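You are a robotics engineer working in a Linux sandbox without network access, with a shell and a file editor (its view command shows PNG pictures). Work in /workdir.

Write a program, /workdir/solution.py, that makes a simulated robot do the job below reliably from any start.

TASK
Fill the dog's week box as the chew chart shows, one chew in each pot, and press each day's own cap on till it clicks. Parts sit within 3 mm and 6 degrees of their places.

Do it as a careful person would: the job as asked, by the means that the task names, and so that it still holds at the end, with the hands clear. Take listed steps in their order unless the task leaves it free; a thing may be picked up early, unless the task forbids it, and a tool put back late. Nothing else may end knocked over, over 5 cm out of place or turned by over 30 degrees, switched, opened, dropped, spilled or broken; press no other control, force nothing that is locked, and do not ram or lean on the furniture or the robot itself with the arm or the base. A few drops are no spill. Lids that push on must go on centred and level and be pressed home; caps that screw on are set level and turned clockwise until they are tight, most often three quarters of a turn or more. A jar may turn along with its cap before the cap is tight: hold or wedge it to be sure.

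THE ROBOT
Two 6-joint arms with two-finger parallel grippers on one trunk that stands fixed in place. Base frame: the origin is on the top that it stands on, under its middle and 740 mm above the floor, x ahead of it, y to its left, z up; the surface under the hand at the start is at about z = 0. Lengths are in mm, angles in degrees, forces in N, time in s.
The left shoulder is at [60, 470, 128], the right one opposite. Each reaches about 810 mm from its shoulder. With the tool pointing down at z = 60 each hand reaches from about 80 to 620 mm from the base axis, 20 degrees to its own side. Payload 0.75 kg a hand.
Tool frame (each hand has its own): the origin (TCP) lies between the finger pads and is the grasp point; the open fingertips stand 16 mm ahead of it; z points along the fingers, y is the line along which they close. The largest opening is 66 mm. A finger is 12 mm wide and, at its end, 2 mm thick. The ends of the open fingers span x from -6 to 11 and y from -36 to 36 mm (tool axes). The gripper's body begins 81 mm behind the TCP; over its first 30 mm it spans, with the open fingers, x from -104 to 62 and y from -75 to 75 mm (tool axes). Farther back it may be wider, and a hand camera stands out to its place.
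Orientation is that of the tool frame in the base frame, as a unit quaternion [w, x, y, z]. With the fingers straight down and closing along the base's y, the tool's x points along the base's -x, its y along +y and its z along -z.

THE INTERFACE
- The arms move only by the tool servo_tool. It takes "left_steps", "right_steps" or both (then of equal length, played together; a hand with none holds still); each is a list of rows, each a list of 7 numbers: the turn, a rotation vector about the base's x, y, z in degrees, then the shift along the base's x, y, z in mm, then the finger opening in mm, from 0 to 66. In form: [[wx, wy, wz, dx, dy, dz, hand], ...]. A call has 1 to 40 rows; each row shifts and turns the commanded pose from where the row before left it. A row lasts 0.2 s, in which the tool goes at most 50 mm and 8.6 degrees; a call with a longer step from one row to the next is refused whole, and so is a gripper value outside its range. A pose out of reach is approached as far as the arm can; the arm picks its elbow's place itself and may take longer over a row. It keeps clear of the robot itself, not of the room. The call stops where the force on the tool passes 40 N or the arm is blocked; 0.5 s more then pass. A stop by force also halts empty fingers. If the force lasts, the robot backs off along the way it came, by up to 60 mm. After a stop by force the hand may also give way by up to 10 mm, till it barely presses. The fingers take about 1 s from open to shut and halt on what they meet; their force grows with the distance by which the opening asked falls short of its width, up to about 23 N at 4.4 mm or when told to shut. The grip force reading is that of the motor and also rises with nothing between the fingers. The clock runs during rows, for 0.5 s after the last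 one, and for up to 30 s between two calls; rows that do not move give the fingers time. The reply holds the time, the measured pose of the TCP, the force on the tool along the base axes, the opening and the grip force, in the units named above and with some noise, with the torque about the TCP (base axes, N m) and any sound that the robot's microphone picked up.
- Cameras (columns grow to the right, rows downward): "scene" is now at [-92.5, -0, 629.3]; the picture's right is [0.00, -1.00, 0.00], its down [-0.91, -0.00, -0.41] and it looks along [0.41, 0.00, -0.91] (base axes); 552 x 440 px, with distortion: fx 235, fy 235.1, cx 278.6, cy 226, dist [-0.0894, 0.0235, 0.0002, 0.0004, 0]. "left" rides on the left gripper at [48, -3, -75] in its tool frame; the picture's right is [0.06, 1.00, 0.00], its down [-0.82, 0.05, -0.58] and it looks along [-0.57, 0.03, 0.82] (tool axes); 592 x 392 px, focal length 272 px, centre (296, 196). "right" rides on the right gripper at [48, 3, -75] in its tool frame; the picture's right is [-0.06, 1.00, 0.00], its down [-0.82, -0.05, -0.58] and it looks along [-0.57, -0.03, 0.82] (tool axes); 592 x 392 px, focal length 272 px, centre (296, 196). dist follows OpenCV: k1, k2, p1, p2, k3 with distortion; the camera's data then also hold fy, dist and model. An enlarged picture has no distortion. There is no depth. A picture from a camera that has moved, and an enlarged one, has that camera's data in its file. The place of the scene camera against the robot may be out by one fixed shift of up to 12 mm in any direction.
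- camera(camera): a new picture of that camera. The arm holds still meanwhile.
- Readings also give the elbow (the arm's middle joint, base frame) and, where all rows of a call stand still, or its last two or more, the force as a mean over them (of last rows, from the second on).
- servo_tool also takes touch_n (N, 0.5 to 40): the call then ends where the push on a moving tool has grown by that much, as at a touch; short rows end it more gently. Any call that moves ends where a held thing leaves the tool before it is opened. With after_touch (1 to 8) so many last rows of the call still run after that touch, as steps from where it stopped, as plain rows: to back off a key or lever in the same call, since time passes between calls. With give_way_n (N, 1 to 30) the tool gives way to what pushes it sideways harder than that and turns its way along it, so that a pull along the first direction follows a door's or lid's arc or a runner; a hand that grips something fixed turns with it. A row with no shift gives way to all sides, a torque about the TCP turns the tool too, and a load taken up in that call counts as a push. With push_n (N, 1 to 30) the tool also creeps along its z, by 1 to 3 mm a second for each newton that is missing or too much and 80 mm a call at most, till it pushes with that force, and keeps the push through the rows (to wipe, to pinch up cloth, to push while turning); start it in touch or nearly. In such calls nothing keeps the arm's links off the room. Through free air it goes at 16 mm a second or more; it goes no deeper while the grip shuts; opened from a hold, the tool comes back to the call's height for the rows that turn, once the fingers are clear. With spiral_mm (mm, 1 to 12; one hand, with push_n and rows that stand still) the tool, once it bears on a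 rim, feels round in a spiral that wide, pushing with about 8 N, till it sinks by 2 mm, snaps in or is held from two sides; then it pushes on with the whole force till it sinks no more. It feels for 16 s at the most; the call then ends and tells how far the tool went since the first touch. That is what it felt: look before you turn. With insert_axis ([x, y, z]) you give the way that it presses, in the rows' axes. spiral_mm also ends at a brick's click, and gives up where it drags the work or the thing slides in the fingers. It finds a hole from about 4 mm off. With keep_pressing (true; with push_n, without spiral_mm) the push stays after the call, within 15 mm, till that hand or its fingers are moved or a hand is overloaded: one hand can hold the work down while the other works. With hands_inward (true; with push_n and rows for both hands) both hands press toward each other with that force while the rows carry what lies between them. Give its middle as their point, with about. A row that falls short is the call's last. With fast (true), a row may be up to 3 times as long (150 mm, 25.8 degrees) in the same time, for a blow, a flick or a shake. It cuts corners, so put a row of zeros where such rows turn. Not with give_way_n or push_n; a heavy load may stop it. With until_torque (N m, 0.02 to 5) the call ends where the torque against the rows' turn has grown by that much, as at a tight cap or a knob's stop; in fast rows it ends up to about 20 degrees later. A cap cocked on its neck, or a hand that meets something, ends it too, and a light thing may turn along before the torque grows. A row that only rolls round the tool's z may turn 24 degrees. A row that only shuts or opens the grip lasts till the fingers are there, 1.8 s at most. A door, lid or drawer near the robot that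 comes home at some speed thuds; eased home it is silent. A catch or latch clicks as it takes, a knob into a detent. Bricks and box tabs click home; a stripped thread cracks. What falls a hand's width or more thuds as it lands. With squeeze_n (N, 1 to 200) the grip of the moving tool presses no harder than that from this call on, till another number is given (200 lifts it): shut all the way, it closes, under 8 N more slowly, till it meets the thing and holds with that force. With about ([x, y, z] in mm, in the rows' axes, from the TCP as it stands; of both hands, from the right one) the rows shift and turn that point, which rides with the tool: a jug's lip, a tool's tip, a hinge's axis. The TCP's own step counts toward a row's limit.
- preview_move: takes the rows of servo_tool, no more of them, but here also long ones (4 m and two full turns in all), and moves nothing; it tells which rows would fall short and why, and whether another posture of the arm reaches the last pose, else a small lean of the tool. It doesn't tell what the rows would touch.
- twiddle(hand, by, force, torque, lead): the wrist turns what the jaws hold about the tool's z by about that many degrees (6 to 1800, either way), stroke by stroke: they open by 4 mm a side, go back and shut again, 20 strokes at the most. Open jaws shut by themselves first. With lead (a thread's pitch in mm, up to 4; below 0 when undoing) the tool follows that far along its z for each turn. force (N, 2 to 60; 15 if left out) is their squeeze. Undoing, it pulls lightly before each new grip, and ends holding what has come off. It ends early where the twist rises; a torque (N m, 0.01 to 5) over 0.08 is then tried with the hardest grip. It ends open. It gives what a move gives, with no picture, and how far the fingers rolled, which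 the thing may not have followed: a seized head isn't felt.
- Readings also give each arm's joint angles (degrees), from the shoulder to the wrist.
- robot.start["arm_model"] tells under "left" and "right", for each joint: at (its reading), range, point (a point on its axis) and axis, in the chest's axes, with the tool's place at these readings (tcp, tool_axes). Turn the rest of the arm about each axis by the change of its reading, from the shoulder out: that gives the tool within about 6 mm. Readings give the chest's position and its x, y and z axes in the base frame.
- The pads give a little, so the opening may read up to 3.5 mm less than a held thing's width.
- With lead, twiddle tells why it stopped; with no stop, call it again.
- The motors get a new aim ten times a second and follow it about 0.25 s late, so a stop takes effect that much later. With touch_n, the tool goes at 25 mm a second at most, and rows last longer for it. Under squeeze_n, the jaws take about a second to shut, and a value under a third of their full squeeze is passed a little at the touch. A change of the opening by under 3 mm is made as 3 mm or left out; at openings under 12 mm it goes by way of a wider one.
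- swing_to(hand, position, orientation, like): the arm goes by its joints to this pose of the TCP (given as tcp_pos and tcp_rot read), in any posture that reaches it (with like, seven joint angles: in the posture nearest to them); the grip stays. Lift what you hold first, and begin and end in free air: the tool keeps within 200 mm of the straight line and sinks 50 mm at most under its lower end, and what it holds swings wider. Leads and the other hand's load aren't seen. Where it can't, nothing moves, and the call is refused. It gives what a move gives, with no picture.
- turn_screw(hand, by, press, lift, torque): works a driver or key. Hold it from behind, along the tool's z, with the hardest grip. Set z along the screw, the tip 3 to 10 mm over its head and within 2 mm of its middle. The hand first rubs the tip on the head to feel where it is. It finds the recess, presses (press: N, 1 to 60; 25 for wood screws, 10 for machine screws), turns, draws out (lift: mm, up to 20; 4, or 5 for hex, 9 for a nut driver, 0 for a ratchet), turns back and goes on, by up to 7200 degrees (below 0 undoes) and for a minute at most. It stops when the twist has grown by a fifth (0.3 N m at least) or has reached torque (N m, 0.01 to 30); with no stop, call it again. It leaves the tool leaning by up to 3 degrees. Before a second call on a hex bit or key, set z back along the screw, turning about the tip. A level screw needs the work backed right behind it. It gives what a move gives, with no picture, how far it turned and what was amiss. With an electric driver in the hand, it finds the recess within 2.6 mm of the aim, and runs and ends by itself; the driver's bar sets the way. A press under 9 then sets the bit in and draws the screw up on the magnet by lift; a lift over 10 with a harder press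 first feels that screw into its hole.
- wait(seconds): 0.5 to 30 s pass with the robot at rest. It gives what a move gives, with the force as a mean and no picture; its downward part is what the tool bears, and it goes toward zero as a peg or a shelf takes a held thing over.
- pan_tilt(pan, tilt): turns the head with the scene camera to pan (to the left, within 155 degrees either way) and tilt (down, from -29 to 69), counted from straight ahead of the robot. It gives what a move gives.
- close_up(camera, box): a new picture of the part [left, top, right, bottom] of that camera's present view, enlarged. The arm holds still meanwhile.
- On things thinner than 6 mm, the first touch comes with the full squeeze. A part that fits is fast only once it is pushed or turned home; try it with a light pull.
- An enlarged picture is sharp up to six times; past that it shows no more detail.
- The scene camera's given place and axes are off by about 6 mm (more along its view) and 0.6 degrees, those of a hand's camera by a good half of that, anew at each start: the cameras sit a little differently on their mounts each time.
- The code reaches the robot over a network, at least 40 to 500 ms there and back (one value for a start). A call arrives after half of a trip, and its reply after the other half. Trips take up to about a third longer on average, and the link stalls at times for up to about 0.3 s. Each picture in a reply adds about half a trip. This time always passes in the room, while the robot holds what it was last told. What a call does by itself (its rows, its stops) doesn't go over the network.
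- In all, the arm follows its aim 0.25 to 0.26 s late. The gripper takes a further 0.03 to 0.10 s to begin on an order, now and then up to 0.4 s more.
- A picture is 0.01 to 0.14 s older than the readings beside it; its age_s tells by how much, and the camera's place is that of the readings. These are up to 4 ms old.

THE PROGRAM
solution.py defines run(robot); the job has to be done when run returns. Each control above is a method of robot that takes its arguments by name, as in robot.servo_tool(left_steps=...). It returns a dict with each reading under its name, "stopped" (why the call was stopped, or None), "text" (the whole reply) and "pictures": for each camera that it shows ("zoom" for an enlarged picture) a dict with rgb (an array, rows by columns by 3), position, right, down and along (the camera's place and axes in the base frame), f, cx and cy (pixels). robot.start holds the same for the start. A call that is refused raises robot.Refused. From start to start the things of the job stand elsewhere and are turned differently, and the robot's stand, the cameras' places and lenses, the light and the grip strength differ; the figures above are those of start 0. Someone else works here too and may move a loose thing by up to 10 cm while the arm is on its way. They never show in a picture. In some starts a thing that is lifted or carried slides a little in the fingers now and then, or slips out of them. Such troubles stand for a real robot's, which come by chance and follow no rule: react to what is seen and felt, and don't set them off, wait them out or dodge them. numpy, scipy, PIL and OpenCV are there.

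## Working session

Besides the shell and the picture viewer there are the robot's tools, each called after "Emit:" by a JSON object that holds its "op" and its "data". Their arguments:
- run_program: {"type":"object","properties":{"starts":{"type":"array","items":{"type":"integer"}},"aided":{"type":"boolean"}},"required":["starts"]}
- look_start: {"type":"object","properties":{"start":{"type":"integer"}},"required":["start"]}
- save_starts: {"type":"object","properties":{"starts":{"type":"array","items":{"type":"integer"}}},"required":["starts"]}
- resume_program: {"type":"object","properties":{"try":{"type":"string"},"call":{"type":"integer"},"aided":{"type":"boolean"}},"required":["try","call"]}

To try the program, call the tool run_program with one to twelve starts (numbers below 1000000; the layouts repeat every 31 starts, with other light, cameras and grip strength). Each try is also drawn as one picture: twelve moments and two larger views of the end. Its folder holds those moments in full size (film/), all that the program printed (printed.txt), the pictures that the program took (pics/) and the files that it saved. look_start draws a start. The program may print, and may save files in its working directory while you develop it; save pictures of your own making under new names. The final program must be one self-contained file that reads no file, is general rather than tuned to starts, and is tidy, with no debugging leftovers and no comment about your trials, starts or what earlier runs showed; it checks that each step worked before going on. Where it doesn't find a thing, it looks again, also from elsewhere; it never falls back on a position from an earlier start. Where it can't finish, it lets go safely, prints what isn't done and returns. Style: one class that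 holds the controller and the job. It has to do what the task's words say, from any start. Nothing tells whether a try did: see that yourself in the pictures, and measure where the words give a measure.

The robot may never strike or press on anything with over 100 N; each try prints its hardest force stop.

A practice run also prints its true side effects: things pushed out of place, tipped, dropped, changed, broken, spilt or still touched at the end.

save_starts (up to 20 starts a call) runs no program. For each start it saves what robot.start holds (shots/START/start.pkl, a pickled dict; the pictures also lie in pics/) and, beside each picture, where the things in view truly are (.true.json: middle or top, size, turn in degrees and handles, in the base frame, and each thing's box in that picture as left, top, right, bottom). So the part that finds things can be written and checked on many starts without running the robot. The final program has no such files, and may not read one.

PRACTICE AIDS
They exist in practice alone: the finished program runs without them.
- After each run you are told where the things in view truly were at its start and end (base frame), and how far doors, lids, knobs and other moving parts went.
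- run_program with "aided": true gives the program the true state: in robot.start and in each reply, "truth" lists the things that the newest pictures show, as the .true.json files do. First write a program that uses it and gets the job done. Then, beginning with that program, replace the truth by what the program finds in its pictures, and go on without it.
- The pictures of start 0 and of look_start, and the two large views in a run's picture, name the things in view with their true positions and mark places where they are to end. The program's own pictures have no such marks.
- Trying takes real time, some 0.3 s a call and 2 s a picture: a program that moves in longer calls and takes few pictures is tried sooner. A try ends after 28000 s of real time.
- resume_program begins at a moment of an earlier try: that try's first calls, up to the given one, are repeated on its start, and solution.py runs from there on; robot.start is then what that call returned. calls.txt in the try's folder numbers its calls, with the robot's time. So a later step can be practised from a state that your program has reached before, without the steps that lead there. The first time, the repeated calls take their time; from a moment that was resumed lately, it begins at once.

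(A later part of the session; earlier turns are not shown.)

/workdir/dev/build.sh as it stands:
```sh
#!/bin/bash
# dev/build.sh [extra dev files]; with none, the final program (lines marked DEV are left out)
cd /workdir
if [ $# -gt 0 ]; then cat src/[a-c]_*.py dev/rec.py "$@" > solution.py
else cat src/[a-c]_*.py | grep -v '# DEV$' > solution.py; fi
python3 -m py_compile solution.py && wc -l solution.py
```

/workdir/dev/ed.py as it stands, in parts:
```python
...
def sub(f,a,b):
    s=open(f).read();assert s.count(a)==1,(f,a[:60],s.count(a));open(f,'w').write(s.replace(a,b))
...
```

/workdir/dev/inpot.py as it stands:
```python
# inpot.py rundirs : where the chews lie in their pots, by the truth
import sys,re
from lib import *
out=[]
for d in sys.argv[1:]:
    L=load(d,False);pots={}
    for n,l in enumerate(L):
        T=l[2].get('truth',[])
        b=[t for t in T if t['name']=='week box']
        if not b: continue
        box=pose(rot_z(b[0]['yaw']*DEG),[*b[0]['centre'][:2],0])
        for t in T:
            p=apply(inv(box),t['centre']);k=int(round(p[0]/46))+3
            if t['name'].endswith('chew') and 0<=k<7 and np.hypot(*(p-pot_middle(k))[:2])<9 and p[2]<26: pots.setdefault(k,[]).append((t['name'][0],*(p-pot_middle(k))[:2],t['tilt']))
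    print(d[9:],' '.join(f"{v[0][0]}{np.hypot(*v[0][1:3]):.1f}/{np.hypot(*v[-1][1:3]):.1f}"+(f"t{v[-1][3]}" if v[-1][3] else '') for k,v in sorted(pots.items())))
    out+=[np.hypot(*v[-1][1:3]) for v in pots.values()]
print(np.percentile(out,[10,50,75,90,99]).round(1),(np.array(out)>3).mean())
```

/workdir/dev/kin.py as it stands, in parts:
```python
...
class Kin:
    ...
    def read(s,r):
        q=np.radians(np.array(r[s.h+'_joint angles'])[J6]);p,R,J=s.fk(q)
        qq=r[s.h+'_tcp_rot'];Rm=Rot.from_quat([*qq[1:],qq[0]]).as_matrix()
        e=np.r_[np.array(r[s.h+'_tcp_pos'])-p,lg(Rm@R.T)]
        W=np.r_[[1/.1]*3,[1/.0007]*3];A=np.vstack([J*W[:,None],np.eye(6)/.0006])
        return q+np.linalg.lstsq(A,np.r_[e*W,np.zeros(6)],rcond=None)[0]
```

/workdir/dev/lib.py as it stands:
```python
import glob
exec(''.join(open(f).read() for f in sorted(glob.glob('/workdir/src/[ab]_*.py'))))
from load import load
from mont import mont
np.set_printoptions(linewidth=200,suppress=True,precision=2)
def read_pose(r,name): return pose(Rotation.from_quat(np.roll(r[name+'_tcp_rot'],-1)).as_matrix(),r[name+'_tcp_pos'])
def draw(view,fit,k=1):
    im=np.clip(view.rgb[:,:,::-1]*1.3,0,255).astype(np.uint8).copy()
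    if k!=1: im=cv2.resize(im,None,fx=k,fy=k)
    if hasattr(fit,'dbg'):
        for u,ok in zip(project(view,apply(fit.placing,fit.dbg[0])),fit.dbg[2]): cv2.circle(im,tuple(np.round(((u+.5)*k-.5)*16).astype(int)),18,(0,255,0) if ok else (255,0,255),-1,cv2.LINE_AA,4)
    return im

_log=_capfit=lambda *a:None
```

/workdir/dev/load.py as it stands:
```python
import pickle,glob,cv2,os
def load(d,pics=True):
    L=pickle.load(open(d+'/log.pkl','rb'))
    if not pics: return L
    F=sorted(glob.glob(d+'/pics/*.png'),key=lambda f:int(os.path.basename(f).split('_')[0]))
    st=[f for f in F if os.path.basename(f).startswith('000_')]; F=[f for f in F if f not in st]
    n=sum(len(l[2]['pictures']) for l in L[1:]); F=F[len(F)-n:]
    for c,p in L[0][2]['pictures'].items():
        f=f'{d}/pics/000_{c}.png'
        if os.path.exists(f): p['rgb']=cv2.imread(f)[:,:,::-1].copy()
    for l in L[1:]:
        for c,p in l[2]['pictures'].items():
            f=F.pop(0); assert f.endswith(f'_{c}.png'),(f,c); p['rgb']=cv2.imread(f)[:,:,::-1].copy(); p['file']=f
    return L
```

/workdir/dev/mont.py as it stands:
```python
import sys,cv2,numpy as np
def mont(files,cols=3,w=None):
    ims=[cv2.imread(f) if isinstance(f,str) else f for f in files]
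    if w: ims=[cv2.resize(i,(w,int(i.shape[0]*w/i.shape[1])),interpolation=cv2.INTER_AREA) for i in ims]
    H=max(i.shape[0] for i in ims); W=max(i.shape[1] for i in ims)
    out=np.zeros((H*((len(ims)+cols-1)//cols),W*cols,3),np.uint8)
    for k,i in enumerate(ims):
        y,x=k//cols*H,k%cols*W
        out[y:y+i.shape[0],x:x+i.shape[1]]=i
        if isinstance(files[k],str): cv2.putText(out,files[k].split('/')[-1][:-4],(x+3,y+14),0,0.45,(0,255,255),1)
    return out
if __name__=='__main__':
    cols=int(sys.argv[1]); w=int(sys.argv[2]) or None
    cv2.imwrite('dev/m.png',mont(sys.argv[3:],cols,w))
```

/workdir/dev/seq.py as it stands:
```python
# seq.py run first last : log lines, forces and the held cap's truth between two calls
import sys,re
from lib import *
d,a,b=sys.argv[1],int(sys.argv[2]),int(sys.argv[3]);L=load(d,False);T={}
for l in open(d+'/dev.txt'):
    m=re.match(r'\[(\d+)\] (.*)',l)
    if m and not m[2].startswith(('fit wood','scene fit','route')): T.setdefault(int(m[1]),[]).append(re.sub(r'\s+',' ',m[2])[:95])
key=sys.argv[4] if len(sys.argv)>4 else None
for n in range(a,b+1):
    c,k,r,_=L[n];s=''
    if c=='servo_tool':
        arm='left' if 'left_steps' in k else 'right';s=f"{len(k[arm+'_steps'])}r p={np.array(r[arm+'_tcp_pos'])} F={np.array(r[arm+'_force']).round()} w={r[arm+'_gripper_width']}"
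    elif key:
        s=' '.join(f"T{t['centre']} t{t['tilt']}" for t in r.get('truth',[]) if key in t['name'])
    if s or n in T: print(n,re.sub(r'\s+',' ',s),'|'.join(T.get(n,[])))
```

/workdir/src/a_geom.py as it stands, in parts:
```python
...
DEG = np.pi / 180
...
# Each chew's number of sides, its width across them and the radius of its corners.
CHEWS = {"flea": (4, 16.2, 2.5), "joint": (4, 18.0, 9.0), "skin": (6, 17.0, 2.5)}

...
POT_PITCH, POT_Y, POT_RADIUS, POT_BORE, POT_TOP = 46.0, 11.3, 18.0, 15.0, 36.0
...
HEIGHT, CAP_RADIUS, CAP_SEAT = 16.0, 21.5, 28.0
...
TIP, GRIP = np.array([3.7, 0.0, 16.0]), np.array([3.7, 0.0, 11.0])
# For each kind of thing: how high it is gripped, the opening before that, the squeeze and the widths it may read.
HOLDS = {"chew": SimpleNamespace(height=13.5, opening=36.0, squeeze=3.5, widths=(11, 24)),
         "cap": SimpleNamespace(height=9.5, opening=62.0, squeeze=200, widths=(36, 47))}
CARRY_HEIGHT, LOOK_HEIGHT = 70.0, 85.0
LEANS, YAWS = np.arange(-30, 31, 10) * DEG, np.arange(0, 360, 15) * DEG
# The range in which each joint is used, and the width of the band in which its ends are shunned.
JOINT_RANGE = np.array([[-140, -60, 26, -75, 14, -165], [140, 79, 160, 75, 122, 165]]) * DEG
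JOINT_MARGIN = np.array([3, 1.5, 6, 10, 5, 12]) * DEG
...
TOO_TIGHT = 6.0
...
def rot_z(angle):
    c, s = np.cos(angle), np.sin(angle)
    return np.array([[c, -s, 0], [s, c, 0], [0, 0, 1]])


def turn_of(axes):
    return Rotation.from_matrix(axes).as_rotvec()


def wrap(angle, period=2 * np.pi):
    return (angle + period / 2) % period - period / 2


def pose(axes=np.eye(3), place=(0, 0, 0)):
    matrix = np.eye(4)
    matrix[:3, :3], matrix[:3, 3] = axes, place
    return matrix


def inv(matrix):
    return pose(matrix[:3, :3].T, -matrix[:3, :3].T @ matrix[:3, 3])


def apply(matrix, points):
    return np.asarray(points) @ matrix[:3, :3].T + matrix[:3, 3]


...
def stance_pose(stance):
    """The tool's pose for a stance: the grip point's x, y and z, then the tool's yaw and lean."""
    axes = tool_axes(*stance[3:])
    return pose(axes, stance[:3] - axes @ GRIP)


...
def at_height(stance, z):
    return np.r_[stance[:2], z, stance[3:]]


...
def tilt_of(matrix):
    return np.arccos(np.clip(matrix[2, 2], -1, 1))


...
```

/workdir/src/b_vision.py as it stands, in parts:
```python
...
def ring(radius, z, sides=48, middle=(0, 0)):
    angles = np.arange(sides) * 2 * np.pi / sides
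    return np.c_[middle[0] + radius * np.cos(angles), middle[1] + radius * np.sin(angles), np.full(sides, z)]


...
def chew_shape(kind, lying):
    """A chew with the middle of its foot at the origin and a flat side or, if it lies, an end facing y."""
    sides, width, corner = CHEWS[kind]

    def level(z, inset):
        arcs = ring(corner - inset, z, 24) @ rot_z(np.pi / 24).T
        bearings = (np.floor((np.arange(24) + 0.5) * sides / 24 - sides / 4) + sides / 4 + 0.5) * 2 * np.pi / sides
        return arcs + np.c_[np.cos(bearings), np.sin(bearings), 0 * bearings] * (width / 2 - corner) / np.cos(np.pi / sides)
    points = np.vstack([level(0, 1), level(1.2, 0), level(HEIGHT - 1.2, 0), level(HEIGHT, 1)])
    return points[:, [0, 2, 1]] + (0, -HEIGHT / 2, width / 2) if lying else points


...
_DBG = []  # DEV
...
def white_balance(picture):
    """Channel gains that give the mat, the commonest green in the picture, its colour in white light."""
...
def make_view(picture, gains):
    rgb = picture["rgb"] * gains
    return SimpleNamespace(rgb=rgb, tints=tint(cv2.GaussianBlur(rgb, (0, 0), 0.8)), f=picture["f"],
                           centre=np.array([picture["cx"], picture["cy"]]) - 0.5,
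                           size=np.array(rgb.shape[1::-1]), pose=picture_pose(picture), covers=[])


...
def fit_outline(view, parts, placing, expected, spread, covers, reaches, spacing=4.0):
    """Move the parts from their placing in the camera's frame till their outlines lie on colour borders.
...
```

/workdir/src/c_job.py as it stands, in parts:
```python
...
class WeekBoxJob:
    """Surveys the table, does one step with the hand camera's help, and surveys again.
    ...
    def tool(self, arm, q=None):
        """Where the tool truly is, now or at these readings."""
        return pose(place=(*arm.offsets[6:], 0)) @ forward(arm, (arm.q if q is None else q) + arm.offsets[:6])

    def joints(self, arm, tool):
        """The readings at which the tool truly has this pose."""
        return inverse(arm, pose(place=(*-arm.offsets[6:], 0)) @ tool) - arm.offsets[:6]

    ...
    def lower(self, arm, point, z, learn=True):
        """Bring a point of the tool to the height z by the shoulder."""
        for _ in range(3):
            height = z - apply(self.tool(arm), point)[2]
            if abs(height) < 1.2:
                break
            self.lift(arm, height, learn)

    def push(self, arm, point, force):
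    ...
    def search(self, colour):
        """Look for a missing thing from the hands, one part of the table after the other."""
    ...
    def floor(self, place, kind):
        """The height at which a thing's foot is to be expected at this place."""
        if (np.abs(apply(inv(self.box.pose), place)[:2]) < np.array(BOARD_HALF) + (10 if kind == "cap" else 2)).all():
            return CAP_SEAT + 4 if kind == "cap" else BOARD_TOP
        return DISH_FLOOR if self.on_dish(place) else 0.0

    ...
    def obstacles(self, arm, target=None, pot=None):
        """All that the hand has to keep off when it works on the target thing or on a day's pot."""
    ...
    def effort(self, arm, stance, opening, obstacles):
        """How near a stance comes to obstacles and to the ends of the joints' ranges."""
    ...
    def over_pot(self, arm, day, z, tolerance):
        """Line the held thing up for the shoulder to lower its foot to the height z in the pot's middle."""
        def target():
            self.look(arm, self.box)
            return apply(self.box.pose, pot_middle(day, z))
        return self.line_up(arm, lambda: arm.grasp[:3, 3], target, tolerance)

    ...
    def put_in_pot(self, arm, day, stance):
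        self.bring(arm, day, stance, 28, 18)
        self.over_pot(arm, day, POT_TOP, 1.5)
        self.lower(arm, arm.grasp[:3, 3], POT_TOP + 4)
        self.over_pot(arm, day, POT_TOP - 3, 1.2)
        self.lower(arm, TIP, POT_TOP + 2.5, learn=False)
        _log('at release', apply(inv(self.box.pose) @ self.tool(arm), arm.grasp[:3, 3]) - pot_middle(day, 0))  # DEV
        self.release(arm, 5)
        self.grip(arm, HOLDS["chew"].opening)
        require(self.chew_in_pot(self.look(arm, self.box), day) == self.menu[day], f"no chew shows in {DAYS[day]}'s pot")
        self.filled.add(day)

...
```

```bash
cd /workdir && python3 - <<'EOF'
import glob,numpy as np
np.set_printoptions(precision=2,suppress=True,linewidth=200)
R=[]
for d in sorted(glob.glob('runs/020*')):
    for l in open(d+'/dev.txt'):
        if ' REL ' in l:
            p=l.split()[2:];R.append((int(p[0]),p[1][0],d[-2:],l.split()[0],*map(float,p[2:])))
print(len(R),[r[:4] for r in R if r[8]>10])
R=[r for r in R if np.hypot(*r[4:6])<20 and r[6]<-13 and r[8]<10]
for m in range(4):
    X=np.array([r[4:] for r in R if r[0]==m]);print(m,len(X),X[:,:3].mean(0),X[:,:2].std(0),np.percentile(np.abs(X[:,1]),[75,90,100]),[np.sqrt(np.mean([r[5]**2 for r in R if r[0]==m and r[1]==k])).round(2) for k in 'fjs'])
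for s in ('61','39','68','59','56'):
    X=np.array([r[4:] for r in R if r[2]==s]);print(s,len(X),X[:,:3].mean(0),X[:,:2].std(0),'lean',X[:,8:10].mean(0),'grasp',X[:,10:].mean(0),X[:,10:].std(0))
X=np.array([r[4:] for r in R]);print(np.corrcoef(X[:,[1,3,8,9,10,11,12]].T)[0])
EOF
grep -h TROUBLE runs/020*/dev.txt | cut -d' ' -f2- | sort | uniq -c
```

```text
319 []
0 79 [  0.03   0.65 -16.28] [0.44 1.18] [1.39 2.22 4.06] [np.float64(1.41), np.float64(1.48), np.float64(1.01)]
1 79 [ -0.06   0.42 -16.24] [0.45 1.27] [1.41 2.19 5.55] [np.float64(1.48), np.float64(1.43), np.float64(0.85)]
2 79 [  0.     0.57 -16.2 ] [0.4  1.22] [1.41 2.21 4.39] [np.float64(1.35), np.float64(1.66), np.float64(0.92)]
3 80 [ -0.05   0.59 -16.39] [0.41 1.15] [1.41 2.22 3.6 ] [np.float64(1.44), np.float64(1.1), np.float64(1.15)]
61 64 [ -0.13  -0.05 -16.28] [0.43 0.94] lean [-0.09 -0.06] grasp [ 2.51  0.21 25.54] [1.07 0.12 0.5 ]
39 62 [ -0.    -0.1  -16.34] [0.43 1.04] lean [ 0.03 -0.37] grasp [ 2.4   0.2  25.46] [1.   0.12 0.52]
68 63 [ -0.01   1.52 -16.25] [0.51 1.12] lean [-0.17  0.08] grasp [ 2.23  0.36 25.75] [0.86 0.14 0.49]
59 64 [ -0.06   0.34 -15.92] [0.3  0.77] lean [-0.01  0.04] grasp [ 2.42  0.36 25.7 ] [0.82 0.18 0.55]
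56 64 [  0.1    1.07 -16.59] [0.42 1.21] lean [ 0.32 -0.06] grasp [ 2.77  0.31 25.26] [0.7  0.11 0.49]
[ 1.   -0.05  0.08  0.11  0.03  0.13 -0.  ]
      1 TROUBLE the skin chew is not where it was
```

```bash
cd /workdir; cat dev/t_held.py | head -40; for s in 56 59 68; do grep -n "fit flea\|at release" runs/018_start$s/dev.txt | head -30 | tr '\n' ';' | cut -c1-700; echo; done
```

```text
import sys,pickle,inspect,re
from lib import *
import lib
from multiprocessing import Pool
H=pickle.load(open('dev/held.pkl','rb'));_capfit=lambda *a:None
H=[h for i,h in enumerate(H) if i==0 or h['colour']!=H[i-1]['colour'] or h['old'][2]>4 or i%5==0]
src=open('src/b_vision.py').read();src=src[src.index('def fit_cap('):src.index('def find_cap(')]
def one(a):
    h,k=a;v=make_view(dict(h['pic'],rgb=cv2.imread(h['file'])[:,:,::-1]),h['gains']);v.covers=h['covers'];R=np.random.default_rng(h['id'][1])
    y=h['box'][:3,:3].T@h['tool'][:3,1];true=h['box']@pose(rot_z(np.arctan2(y[1],y[0])-np.pi/2),h['rel']-(0,0,8));out=[]
    for _ in range(2):
        f=FIT[k](v,h['colour'],true@small_pose(R.normal(0,1,6)*np.r_[1.2,.5,1.2,.7*DEG,2*DEG,0]),(3.5,.8,3.5),(1.2,4));d=inv(true)@f.placing
        out.append([*d[:3,3],tilt_of(d)/DEG-h['tilt'],f.found,f.score])
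    return out
FIT={}
for k in eval(sys.argv[1]):
    s=src.replace('-0.003 *','').replace("np.log1p((3 * steps / spread) ** 2).sum(1))",f"np.log1p((3 * steps / spread) ** 2).sum(1) - {k} * ((steps / spread)[:, 3:5] ** 2).sum(1))");exec(s);FIT[k]=fit_cap
if __name__=='__main__':
    with Pool(2) as P:
        for k in FIT:
            O=np.array(P.map(one,[(h,k) for h in H]));o=O.reshape(-1,6)
            print(k,len(o),'mean',o[:,:4].mean(0),'sd',o[:,:4].std(0),'tilt>4',(o[:,3]>4).sum(),'>8',(o[:,3]>8).sum(),'lost',(o[:,4]==0).sum(),[(h['id'][0][14:],h['id'][1],int(x[:,3].max())) for h,x in zip(H,O) if x[:,3].max()>5][:8])
24:[28] at release [ 0.95 -2.71 27.43];53:[64] at release [ 1.57 -1.57 26.56];79:[100] at release [-1.85  0.39 29.37];106:[134] at release [-0.68 -0.43 29.66];128:[168] at release [ 0.75  1.49 31.73];155:[204] at release [-0.42  0.87 30.66];163:[218] fit flea 0.81;164:[220] fit flea 1.0;165:[222] fit flea 1.0;169:[229] fit flea 0.88;171:[231] fit flea 0.96;174:[233] fit flea 1.0;177:[237] fit flea 0.96;180:[239] at release [-1.39 -0.64 30.77];

41:[59] at release [-0.61 -0.87 27.98];77:[117] at release [ 0.93 -1.84 29.89];108:[155] at release [-0.56 -0.16 29.59];135:[191] at release [-1.22  0.35 28.28];164:[229] at release [-0.18  0.7  30.52];192:[265] at release [ 0.71  0.93 28.2 ];200:[279] fit flea 0.81;201:[281] fit flea 1.0;202:[283] fit flea 1.0;207:[290] fit flea 0.84;209:[292] fit flea 0.92;212:[294] fit flea 0.96;215:[296] fit flea 0.92;218:[300] fit flea 0.92;221:[302] at release [ 0.25 -0.52 29.44];

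23:[31] at release [-1.64 -0.26 29.44];48:[66] at release [ 0.39 -0.71 32.94];72:[100] at release [-0.66  0.13 31.05];102:[137] at release [-0.91  1.82 30.18];127:[172] at release [-0.02  1.64 32.16];165:[220] at release [-1.44  1.58 29.32];173:[234] fit flea 1.0;174:[236] fit flea 1.0;175:[238] fit flea 1.0;179:[244] fit flea 0.89;181:[246] fit flea 0.86;184:[248] fit flea 0.96;187:[251] fit flea 1.0;190:[252] at release [-1.17 -0.08 30.02];
```

```bash
cd /workdir && python3 - <<'EOF'
import cv2,glob,numpy as np
def get(run,n,k=0):
    f=sorted(glob.glob(f'runs/{run}/fit_{n:04d}_*.jpg'))[k];return cv2.imread(f)
def raw(run,n):
    import sys;sys.path.insert(0,'dev')
    from load import load
    return None
ims=[]
for run,n in (('018_start56',237),('018_start59',300),('018_start68',251),('018_start56',202),('018_start59',263),('018_start68',170)):
    c=[k for k in range(n,n-4,-1) if glob.glob(f'runs/{run}/fit_{k:04d}_*.jpg')][0]
    im=get(run,c);h,w=im.shape[:2];ims.append(cv2.resize(im[170:290,235:375],None,fx=3.5,fy=3.5,interpolation=cv2.INTER_CUBIC))
cv2.imwrite('dev/m.png',np.vstack([np.hstack(ims[:3]),np.hstack(ims[3:])]))
EOF
```

```text
(no output)
```

View /workdir/dev/m.png

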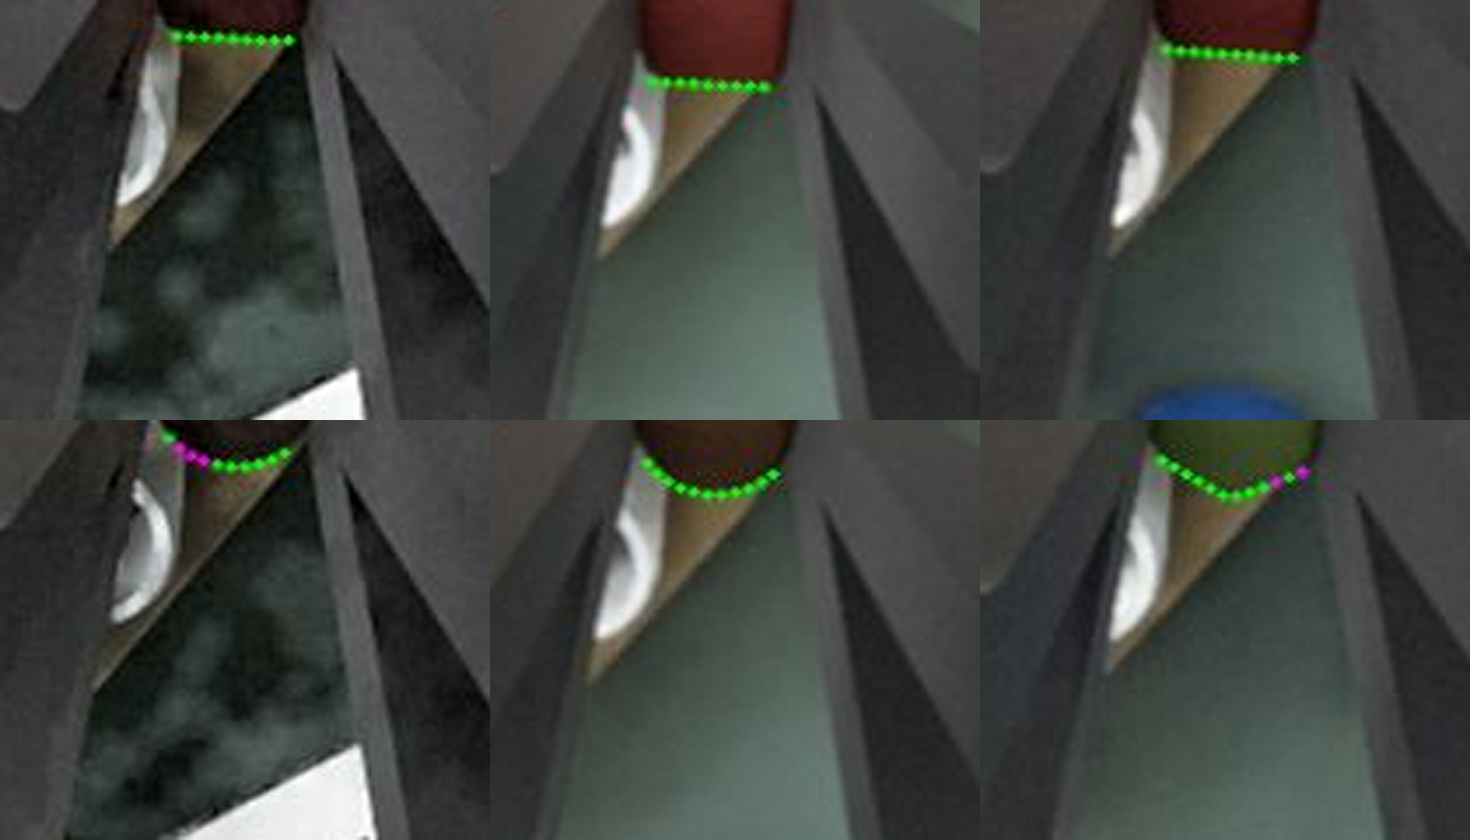

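```bash
cd /workdir && cat > dev/ray.py <<'EOF'
import sys,re,pickle
from lib import *
out={}
for d in sys.argv[1:]:
    F=pickle.load(open(d+'/fits.pkl','rb'));runs=[];cur=[]
    for n,vp,col,a,f in F:
        if col in CHEWS and np.linalg.norm(a[1][:3,3])<116 and abs(a[2][0,0]-4)<1e-6: cur.append((n,col,a[1],f.placing))
        elif col in CHEWS and cur and n>cur[-1][0]+4: runs.append(cur);cur=[]
    if cur: runs.append(cur)
    for r in runs:
        first,last=apply(r[0][2],(0,0,8)),apply(r[-1][3],(0,0,8));ray=first/np.linalg.norm(first);dd=last-first
        up=np.cross(ray,(1,0,0));out.setdefault(r[0][1],[]).append((dd@ray,dd@up,dd[0],len(r),tilt_of(inv(r[0][2])@r[-1][3])/DEG))
for k,v in out.items(): v=np.array(v);print(k,len(v),'along, across, sideways, n, tilt',v.mean(0),v.std(0))
EOF
python3 dev/ray.py runs/017* runs/018*
```

```text
joint 117 along, across, sideways, n, tilt [0.35 0.6  0.08 3.77 0.18] [0.67 0.56 0.18 1.48 0.12]
skin 57 along, across, sideways, n, tilt [0.29 0.31 0.09 3.91 0.17] [0.49 0.43 0.18 1.49 0.11]
flea 31 along, across, sideways, n, tilt [0.16 0.63 0.04 3.45 0.28] [0.54 0.45 0.18 1.56 0.16]
```

```bash
cd /workdir && cat >> dev/rel.py <<'EOF'
D=np.array([r[2] for r in rows])
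for d in range(7):
    x=X[D==d];print('day',d,len(x),'after-est',(x[:,7:9]-x[:,2:4]).mean(0),(x[:,7:9]-x[:,2:4]).std(0),'est z',x[:,4].mean().round(1),'true z before-est',np.mean([r[-1] for r in rows if r[2]==d]).round(1))
EOF
python3 dev/rel.py runs/017* runs/018* | tail -7; python3 - <<'EOF'
import sys,re,pickle
sys.path.insert(0,'/workdir/dev')
from lib import *
import glob
# the chew in the pot, as fitted in the picture after the release
out={}
for d in sorted(glob.glob('/workdir/runs/01[78]_*')):
    L=load(d,False);F=pickle.load(open(d+'/fits.pkl','rb'))
    held={};box={}
    for n,vp,col,a,f in F:
        if col in CHEWS and np.linalg.norm(a[1][:3,3])<116: held[n]=(col,f.placing)
        if col=='wood': box[n]=f.placing
    for n in held:
        if n not in box: continue
        T=L[n][2].get('truth',[]);b=[t for t in T if t['name']=='week box'];c=[t for t in T if t['name'].endswith('chew') and t['centre'][2]>35]
        if not b or not c: continue
        B=pose(rot_z(b[0]['yaw']*DEG),[*b[0]['centre'][:2],0]);true=apply(inv(B),c[0]['centre']);est=apply(inv(box[n])@held[n][1],(0,0,8))
        look=inv(box[n])[:3,2];R=rot_z(-np.arctan2(look[1],look[0]))
        out.setdefault((held[n][0],est[2]<55),[]).append(R@(true-est))
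for k,v in sorted(out.items()): v=np.array(v);print(k,len(v),v.mean(0),v.std(0))
EOF
```

```text
day 0 24 after-est [-1.5  0.2] [0.9  1.18] est z 29.4 true z before-est 0.2
day 1 24 after-est [-0.2 -0.2] [0.8  1.42] est z 29.2 true z before-est 0.1
day 2 24 after-est [-0.47 -0.  ] [0.82 0.96] est z 30.0 true z before-est 0.2
day 3 24 after-est [-0.55 -0.07] [0.64 1.49] est z 29.6 true z before-est 0.2
day 4 24 after-est [-0.49 -0.17] [0.76 0.94] est z 29.7 true z before-est 0.2
day 5 24 after-est [-0.58 -0.67] [0.71 1.59] est z 29.3 true z before-est 0.2
day 6 24 after-est [-1.   -0.57] [0.94 2.05] est z 28.6 true z before-est 0.2
('flea', np.False_) 47 [-1.52  1.    2.24] [0.73 1.08 0.57]
('flea', np.True_) 53 [-1.45  0.91  2.26] [0.68 0.78 0.62]
('joint', np.False_) 166 [-0.86  0.11  0.86] [0.81 1.19 0.6 ]
('joint', np.True_) 252 [-0.82  0.    0.78] [0.77 1.11 0.62]
('skin', np.False_) 93 [-0.95  0.09  0.94] [0.79 1.09 0.48]
('skin', np.True_) 121 [-0.86 -0.05  0.84] [0.67 0.92 0.49]
```

```bash
cd /workdir && cat dev/load.py && cat > dev/shape.py <<'EOF'
import sys,re,pickle
from lib import *
import lib
from multiprocessing import Pool
S=[];H=[]
for d in sorted(glob.glob('/workdir/runs/018_*'))[::1]:
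    L=load(d,True);F=pickle.load(open(d+'/fits.pkl','rb'));gains=white_balance(L[0][2]['pictures']['left']);box={n:f.placing for n,vp,col,a,f in F if col=='wood'};last={}
    for n,vp,col,a,f in F:
        if col not in CHEWS or f.share<.85: continue
        pics=L[n][2]['pictures']
        if 'zoom' in pics: last[col]=(col,pics['zoom'],gains,f.placing,a[3])
        elif np.linalg.norm(a[1][:3,3])<116 and n in box and 'left' in pics:
            T=L[n][2].get('truth',[]);b=[t for t in T if t['name']=='week box'];c=[t for t in T if t['name'].endswith('chew') and 35<t['centre'][2]<55]
            if b and c and n%2: H.append((col,pics['left'],gains,f.placing,a[3],apply(box[n]@inv(pose(rot_z(b[0]['yaw']*DEG),[*b[0]['centre'][:2],0])),c[0]['centre'])))
    S+=last.values()
pickle.dump((S,H),open('/workdir/dev/shape.pkl','wb'));print(len(S),len(H))
EOF
python3 dev/shape.py; cat > dev/shape2.py <<'EOF'
import sys,pickle
from lib import *
import lib
S,H=pickle.load(open('/workdir/dev/shape.pkl','rb'))
def shape(sides,width,corner,ch,rnd):
    def level(z, inset):
        arcs = ring(max(corner - inset,.01), z, 24) @ rot_z(np.pi / 24).T
        bearings = (np.floor((np.arange(24) + 0.5) * sides / 24 - sides / 4) + sides / 4 + 0.5) * 2 * np.pi / sides
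        return arcs + np.c_[np.cos(bearings), np.sin(bearings), 0 * bearings] * (width / 2 - corner) / np.cos(np.pi / sides)
    lv=[(0,ch),(ch,0)]+([(.293*ch,.293*ch)] if rnd else [])
    return np.vstack([level(z,i) for z,i in lv]+[level(16-z,i) for z,i in lv])
spread=np.diag(np.r_[5,5,5,1*DEG,1*DEG,5*DEG]**2)
for col,opts in (('flea',[(4,16,c) for c in (2.5,3.2,4)]),('joint',[(4,18,9)]),('skin',[(6,17,c) for c in (2,3)])):
    V=[(make_view(p,g),pl,cov) for c,p,g,pl,cov in S if c==col];W=[(make_view(p,g),pl,cov,t) for c,p,g,pl,cov,t in H if c==col][:25]
    for o in opts:
        for ch,rnd in ((1.1,0),(1.5,0),(2,0),(2,1),(3,1)):
            parts=[(shape(*o,min(ch,o[2]),rnd),col)];res=[];dep=[];hd=[]
            for v,pl,cov in V:
                f=fit_outline(v,parts,pl,pl,spread,cov,(10,6,4));m=lib._DBG[3]/v.f*f.placing[2,3];res.append(np.mean(np.minimum(np.abs(m),.4)));dep.append(f.placing[2,3]-pl[2,3])
            for v,pl,cov,t in W:
                f=fit_outline(v,parts,pl,pl,spread,cov,(6,4,3,3));e=apply(f.placing,(0,0,8));hd.append((t-e)@e/np.linalg.norm(e))
            print(col,o,ch,rnd,'res %.3f depth change %.2f  held: true-est along ray %.2f'%(np.mean(res),np.mean(dep),np.median(hd)))
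EOF
python3 dev/shape2.py
```

```text
import pickle,glob,cv2,os
def load(d,pics=True):
    L=pickle.load(open(d+'/log.pkl','rb'))
    if not pics: return L
    F=sorted(glob.glob(d+'/pics/*.png'),key=lambda f:int(os.path.basename(f).split('_')[0]))
    st=[f for f in F if os.path.basename(f).startswith('000_')]; F=[f for f in F if f not in st]
    n=sum(len(l[2]['pictures']) for l in L[1:]); F=F[len(F)-n:]
    for c,p in L[0][2]['pictures'].items():
        f=f'{d}/pics/000_{c}.png'
        if os.path.exists(f): p['rgb']=cv2.imread(f)[:,:,::-1].copy()
    for l in L[1:]:
        for c,p in l[2]['pictures'].items():
            f=F.pop(0); assert f.endswith(f'_{c}.png'),(f,c); p['rgb']=cv2.imread(f)[:,:,::-1].copy(); p['file']=f
    return L
36 55
flea (4, 16, 2.5) 1.1 0 res 0.076 depth change -1.44  held: true-est along ray -2.03
flea (4, 16, 2.5) 1.5 0 res 0.073 depth change -2.26  held: true-est along ray -0.56
flea (4, 16, 2.5) 2 0 res 0.090 depth change -3.34  held: true-est along ray 1.68
flea (4, 16, 2.5) 2 1 res 0.076 depth change -3.05  held: true-est along ray 0.22
flea (4, 16, 2.5) 3 1 res 0.098 depth change -4.00  held: true-est along ray 2.04
flea (4, 16, 3.2) 1.1 0 res 0.054 depth change -1.88  held: true-est along ray -1.46
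flea (4, 16, 3.2) 1.5 0 res 0.038 depth change -2.68  held: true-est along ray -0.13
flea (4, 16, 3.2) 2 0 res 0.041 depth change -3.82  held: true-est along ray 1.78
flea (4, 16, 3.2) 2 1 res 0.030 depth change -3.53  held: true-est along ray 0.59
flea (4, 16, 3.2) 3 1 res 0.106 depth change -5.91  held: true-est along ray 3.73
flea (4, 16, 4) 1.1 0 res 0.117 depth change -2.25  held: true-est along ray -0.97
flea (4, 16, 4) 1.5 0 res 0.106 depth change -2.99  held: true-est along ray 0.54
flea (4, 16, 4) 2 0 res 0.097 depth change -4.49  held: true-est along ray 2.42
flea (4, 16, 4) 2 1 res 0.102 depth change -3.87  held: true-est along ray 1.21
flea (4, 16, 4) 3 1 res 0.135 depth change -6.99  held: true-est along ray 4.29
joint (4, 18, 9) 1.1 0 res 0.065 depth change -0.22  held: true-est along ray -1.17
joint (4, 18, 9) 1.5 0 res 0.047 depth change -1.23  held: true-est along ray 0.10
joint (4, 18, 9) 2 0 res 0.039 depth change -2.40  held: true-est along ray 2.24
joint (4, 18, 9) 2 1 res 0.028 depth change -2.24  held: true-est along ray 0.45
joint (4, 18, 9) 3 1 res 0.095 depth change -5.06  held: true-est along ray 3.43
skin (6, 17, 2) 1.1 0 res 0.068 depth change -0.03  held: true-est along ray -1.33
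skin (6, 17, 2) 1.5 0 res 0.055 depth change -1.06  held: true-est along ray 0.09
skin (6, 17, 2) 2 0 res 0.079 depth change -2.41  held: true-est along ray 2.25
skin (6, 17, 2) 2 1 res 0.060 depth change -1.84  held: true-est along ray 0.67
skin (6, 17, 2) 3 1 res 0.060 depth change -1.84  held: true-est along ray 0.67
skin (6, 17, 3) 1.1 0 res 0.065 depth change -0.36  held: true-est along ray -1.16
skin (6, 17, 3) 1.5 0 res 0.046 depth change -1.46  held: true-est along ray 0.34
skin (6, 17, 3) 2 0 res 0.057 depth change -2.79  held: true-est along ray 2.13
skin (6, 17, 3) 2 1 res 0.034 depth change -2.27  held: true-est along ray 0.90
skin (6, 17, 3) 3 1 res 0.115 depth change -5.46  held: true-est along ray 4.06
```

```bash
cd /workdir && cat dev/ed.py && python3 - <<'EOF'
import sys;sys.path.insert(0,'dev')
from ed import *
sub(A,'''CHEWS = {"flea": (4, 16.2, 2.5), "joint": (4, 18.0, 9.0), "skin": (6, 17.0, 2.5)}''','''CHEWS = {"flea": (4, 16.0, 3.2), "joint": (4, 18.0, 9.0), "skin": (6, 17.0, 3.0)}''')
sub(B,'''    points = np.vstack([level(0, 1), level(1.2, 0), level(HEIGHT - 1.2, 0), level(HEIGHT, 1)])
''','''    points = np.vstack([level(z, inset) for edge, inset in ((0, 1.9), (0.55, 0.55), (1.9, 0)) for z in (edge, HEIGHT - edge)])
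''')
sub(C,'''        self.over_pot(arm, day, POT_TOP - 3, 1.2)
        self.lower(arm, TIP, POT_TOP + 2.5, learn=False)
''','''        for _ in range(3):
            hanging = self.tool(arm)[2, :3] @ (TIP - arm.grasp[:3, 3])
            if abs(self.over_pot(arm, day, DROP_HEIGHT - hanging, 0.8)) < 1.3:
                break
            self.lower(arm, TIP, DROP_HEIGHT, learn=False)
''')
sub(A,'''CARRY_HEIGHT, LOOK_HEIGHT = 70.0, 85.0
''','''CARRY_HEIGHT, LOOK_HEIGHT = 70.0, 85.0
# The fingertips stay just above a pot when they let a chew go: they would jam in its bore.
DROP_HEIGHT = POT_TOP + 2.5
''')
sub(A,'height=13.5, opening=36.0','height=13.0, opening=36.0')
EOF
grep -h -B8 "at grip" runs/01[78]*/dev.txt | python3 -c "
import sys,re
L=sys.stdin.read().split('\n')
for i,l in enumerate(L):
    m=re.search(r'at grip \[(.*)\]',l)
    if m and float(m[1].split()[2])>2.6: print(' | '.join(x[:110] for x in L[i-8:i+1] if 'plan' in x or 'grip' in x or 'line' in x or 'fit' in x))
"
```

```text
A,B,C='/workdir/src/a_geom.py','/workdir/src/b_vision.py','/workdir/src/c_job.py'
def sub(f,a,b):
    s=open(f).read();assert s.count(a)==1,(f,a[:60],s.count(a));open(f,'w').write(s.replace(a,b))
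def between(f,a,b,new):
    s=open(f).read();assert s.count(a)==1,(f,a[:60],s.count(a));i=s.index(a);j=s.index(b,i) if b else len(s);open(f,'w').write(s[:i]+new+s[j:])
[486] scene fit grey 0.65 | [486] plan 4 thursday cap 1.19 left [ 155.45 -104.17    9.5    -1.31    0.17] [342.56  63.45  38.5   -1.25   0 | [488] fit thursday 0.86 | [490] fit thursday 0.9 | [491] line_up [-2.03  1.55] | [492] line_up [-0.42  0.21] | [495] at grip [ 2.59 -1.16  3.12]
[585] scene fit wood 0.66 | [585] scene fit grey 0.63 | [585] plan 6 saturday cap 1.87 right [  77.36 -292.49    9.5     0.      0.17] [266.83  74.45  38.5    1.13    | [587] fit saturday 0.95 | [589] fit saturday 0.95 | [590] line_up [-0.01 -0.17] | [593] at grip [ 0.28 -3.89  5.2 ]
[588] scene fit wood 0.63 | [588] scene fit grey 0.69 | [588] plan 6 saturday cap 2.17 right [  79.75 -308.03    9.5     0.      0.17] [266.6   69.53  38.5    1.12    | [590] fit saturday 0.8 | [592] fit saturday 0.97 | [593] line_up [1.15 0.17] | [596] at grip [-0.85 -3.19  4.73]
```

```bash
cd /workdir/dev && python3 seq.py ../runs/018_start69 586 599 && python3 - <<'EOF'
from lib import *
L=load('../runs/018_start69',False)
for n in range(592,598):
    r=L[n][2]
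    if 'right_joint angles' in r: print(n,r['right_joint angles'],r['text'][:260].split('time_s')[0])
EOF
ls ../runs/018_start69/film | head -20
```

```text
588  SURVEY box [252.43 -68.2 ] 79.44 pots f-----j filled [0, 1, 2, 3, 4, 5, 6] capped [0, 1, 2, 3, |plan 6 saturday cap 2.17 right [ 79.75 -308.03 9.5 0. 0.17] [266.6 69.53 38.5 1.12 0.17] True
589 23r p=[ 64.1 -296.1 93.4] F=[-1. 6. -3.] w=62.2 
590  fit saturday 0.8
591 11r p=[ 61.9 -296.1 45.5] F=[-2. 6. -2.] w=62.2 
592  fit saturday 0.97
593 10r p=[ 61.9 -290.4 28.7] F=[-2. 8. -3.] w=62.2 line_up [1.15 0.17]
594 11r p=[ 62.3 -292.6 24.5] F=[ 1. 4. -5.] w=62.2 
595 9r p=[ 62.5 -293. 24.6] F=[-0. -3. -3.] w=62.2 
596 9r p=[ 62.2 -292.7 24.5] F=[ 2. 2. -5.] w=62.2 at grip [-0.85 -3.19 4.73]
597 2r p=[ 62.2 -292.5 24.7] F=[-0. 2. 0.] w=41.9 
598 11r p=[ 61.6 -288.3 86.2] F=[0. 0. 0.] w=41.9 
599 27r p=[262.8 88.4 93.4] F=[2. 3. 1.] w=41.9 
593 [99.4, -21.8, 0.0, 154.4, -12.8, 44.5, 108.4] 
594 [99.5, -20.4, 0.0, 154.4, -12.9, 44.5, 108.7] 
595 [99.5, -20.4, 0.0, 154.4, -12.9, 44.7, 108.7] 
596 [99.6, -20.3, 0.0, 154.3, -13.0, 44.7, 108.9] 
597 [99.6, -20.3, 0.0, 154.3, -13.0, 44.7, 108.9] 
00_0s.png
01_43s.png
02_81s.png
03_127s.png
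04_186s.png
05_270s.png
06_381s.png
07_527s.png
08_730s.png
09_854s.png
10_1008s.png
11_1155s.png
```

```bash
cd /workdir && cat > dev/exp_prev.py <<'EOF'

def run(robot):
    job=WeekBoxJob(robot);rng=np.random.default_rng(2);out=[]
    job.chart=None;arm=job.arms[1];obs=job.obstacles(arm)
    while len(out)<700:
        if len(out)<450: place=arm.shoulder*(1,1,0)+rot_z(rng.uniform(-20,110)*DEG)@(rng.uniform(125,230),0,9.5)
        else: place=rot_z(rng.uniform(-110,100)*DEG)@(rng.uniform(75,170),0,9.5)
        st=np.r_[place,rng.uniform(-np.pi,np.pi),rng.choice(LEANS)];e=job.effort(arm,st,62,obs)
        if e>=TOO_TIGHT: continue
        bearing=np.arctan2(*(place-arm.shoulder)[1::-1]);roll=wrap(st[3]-bearing)
        mid=np.r_[arm.shoulder[:2]+rot_z(bearing)[:2,0]*300,120,bearing,0]
        way=[mid]+[np.r_[mid[:3],bearing+roll*k,st[4]*k] for k in (.5,1)]+[at_height(st,70),st]
        rows=[];last=arm.command
        for s in way:
            T=stance_pose(s);rows.append([*map(float,turn_of(T[:3,:3]@last[:3,:3].T)/DEG),*map(float,T[:3,3]-last[:3,3]),62.]);last=T
        try: t=robot.preview_move(right_steps=rows)['text']
        except robot.Refused as x: t='REFUSED '+str(x)
        out.append((st,e,roll,job.joints(arm,stance_pose(st)),t))
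    _pk.dump((out,arm.shoulder),open('prev.pkl','wb'))
EOF
dev/build.sh dev/exp_prev.py
```

```text
1642 solution.py
```

Emit:
{"op": "run_program", "data": {"starts": [69], "aided": true}}

```text
start 69: the program ran to its end; ended at 84 s after 700 calls; force stops 0; side effects: none; picture: runs/021_start69/film.png
truly, at the start (base frame, mm): week box middle [252.0, -60.0, 18.0], turned 80.0 degrees; flea chew middle [290.0, 297.0, 12.0], turned -95.0 degrees; joint chew middle [324.0, 266.0, 12.0], turned -70.0 degrees; skin chew middle [293.0, 352.0, 12.0], turned -45.0 degrees; joint chew middle [328.0, 322.0, 12.0], turned -20.0 degrees; joint chew middle [359.0, 241.0, 12.0], turned 5.0 degrees; skin chew middle [283.0, 242.0, 12.0], turned 30.0 degrees; joint chew middle [369.0, 340.0, 12.0], turned 55.0 degrees; sunday cap middle [412.0, -552.0, 8.0], turned -17.0 degrees; monday cap middle [435.0, -429.0, 8.0], turned -13.0 degrees; tuesday cap middle [115.0, -66.0, 8.0], turned -150.0 degrees; wednesday cap middle [285.0, -420.0, 8.0], turned 116.0 degrees; thursday cap middle [382.0, -195.0, 8.0], turned 149.0 degrees; friday cap middle [385.0, -89.0, 8.0], turned 161.0 degrees; saturday cap middle [79.0, -299.0, 8.0], turned 141.0 degrees; chew chart middle [536.0, -85.0, 133.0], turned -89.0 degrees
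truly, at the end (base frame, mm): week box middle [252.0, -60.0, 18.0], turned 80.0 degrees; flea chew middle [290.0, 297.0, 12.0], turned -95.0 degrees; joint chew middle [324.0, 266.0, 12.0], turned -70.0 degrees; skin chew middle [293.0, 352.0, 12.0], turned -45.0 degrees; joint chew middle [328.0, 322.0, 12.0], turned -20.0 degrees; joint chew middle [359.0, 241.0, 12.0], turned 5.0 degrees; skin chew middle [283.0, 242.0, 12.0], turned 30.0 degrees; joint chew middle [369.0, 340.0, 12.0], turned 55.0 degrees; sunday cap middle [412.0, -552.0, 8.0], turned -17.0 degrees; monday cap middle [435.0, -429.0, 8.0], turned -13.0 degrees; tuesday cap middle [115.0, -66.0, 8.0], turned -150.0 degrees; wednesday cap middle [285.0, -420.0, 8.0], turned 116.0 degrees; thursday cap middle [382.0, -195.0, 8.0], turned 149.0 degrees; friday cap middle [385.0, -89.0, 8.0], turned 161.0 degrees; saturday cap middle [79.0, -299.0, 8.0], turned 141.0 degrees; chew chart middle [536.0, -85.0, 133.0], turned -89.0 degrees
```

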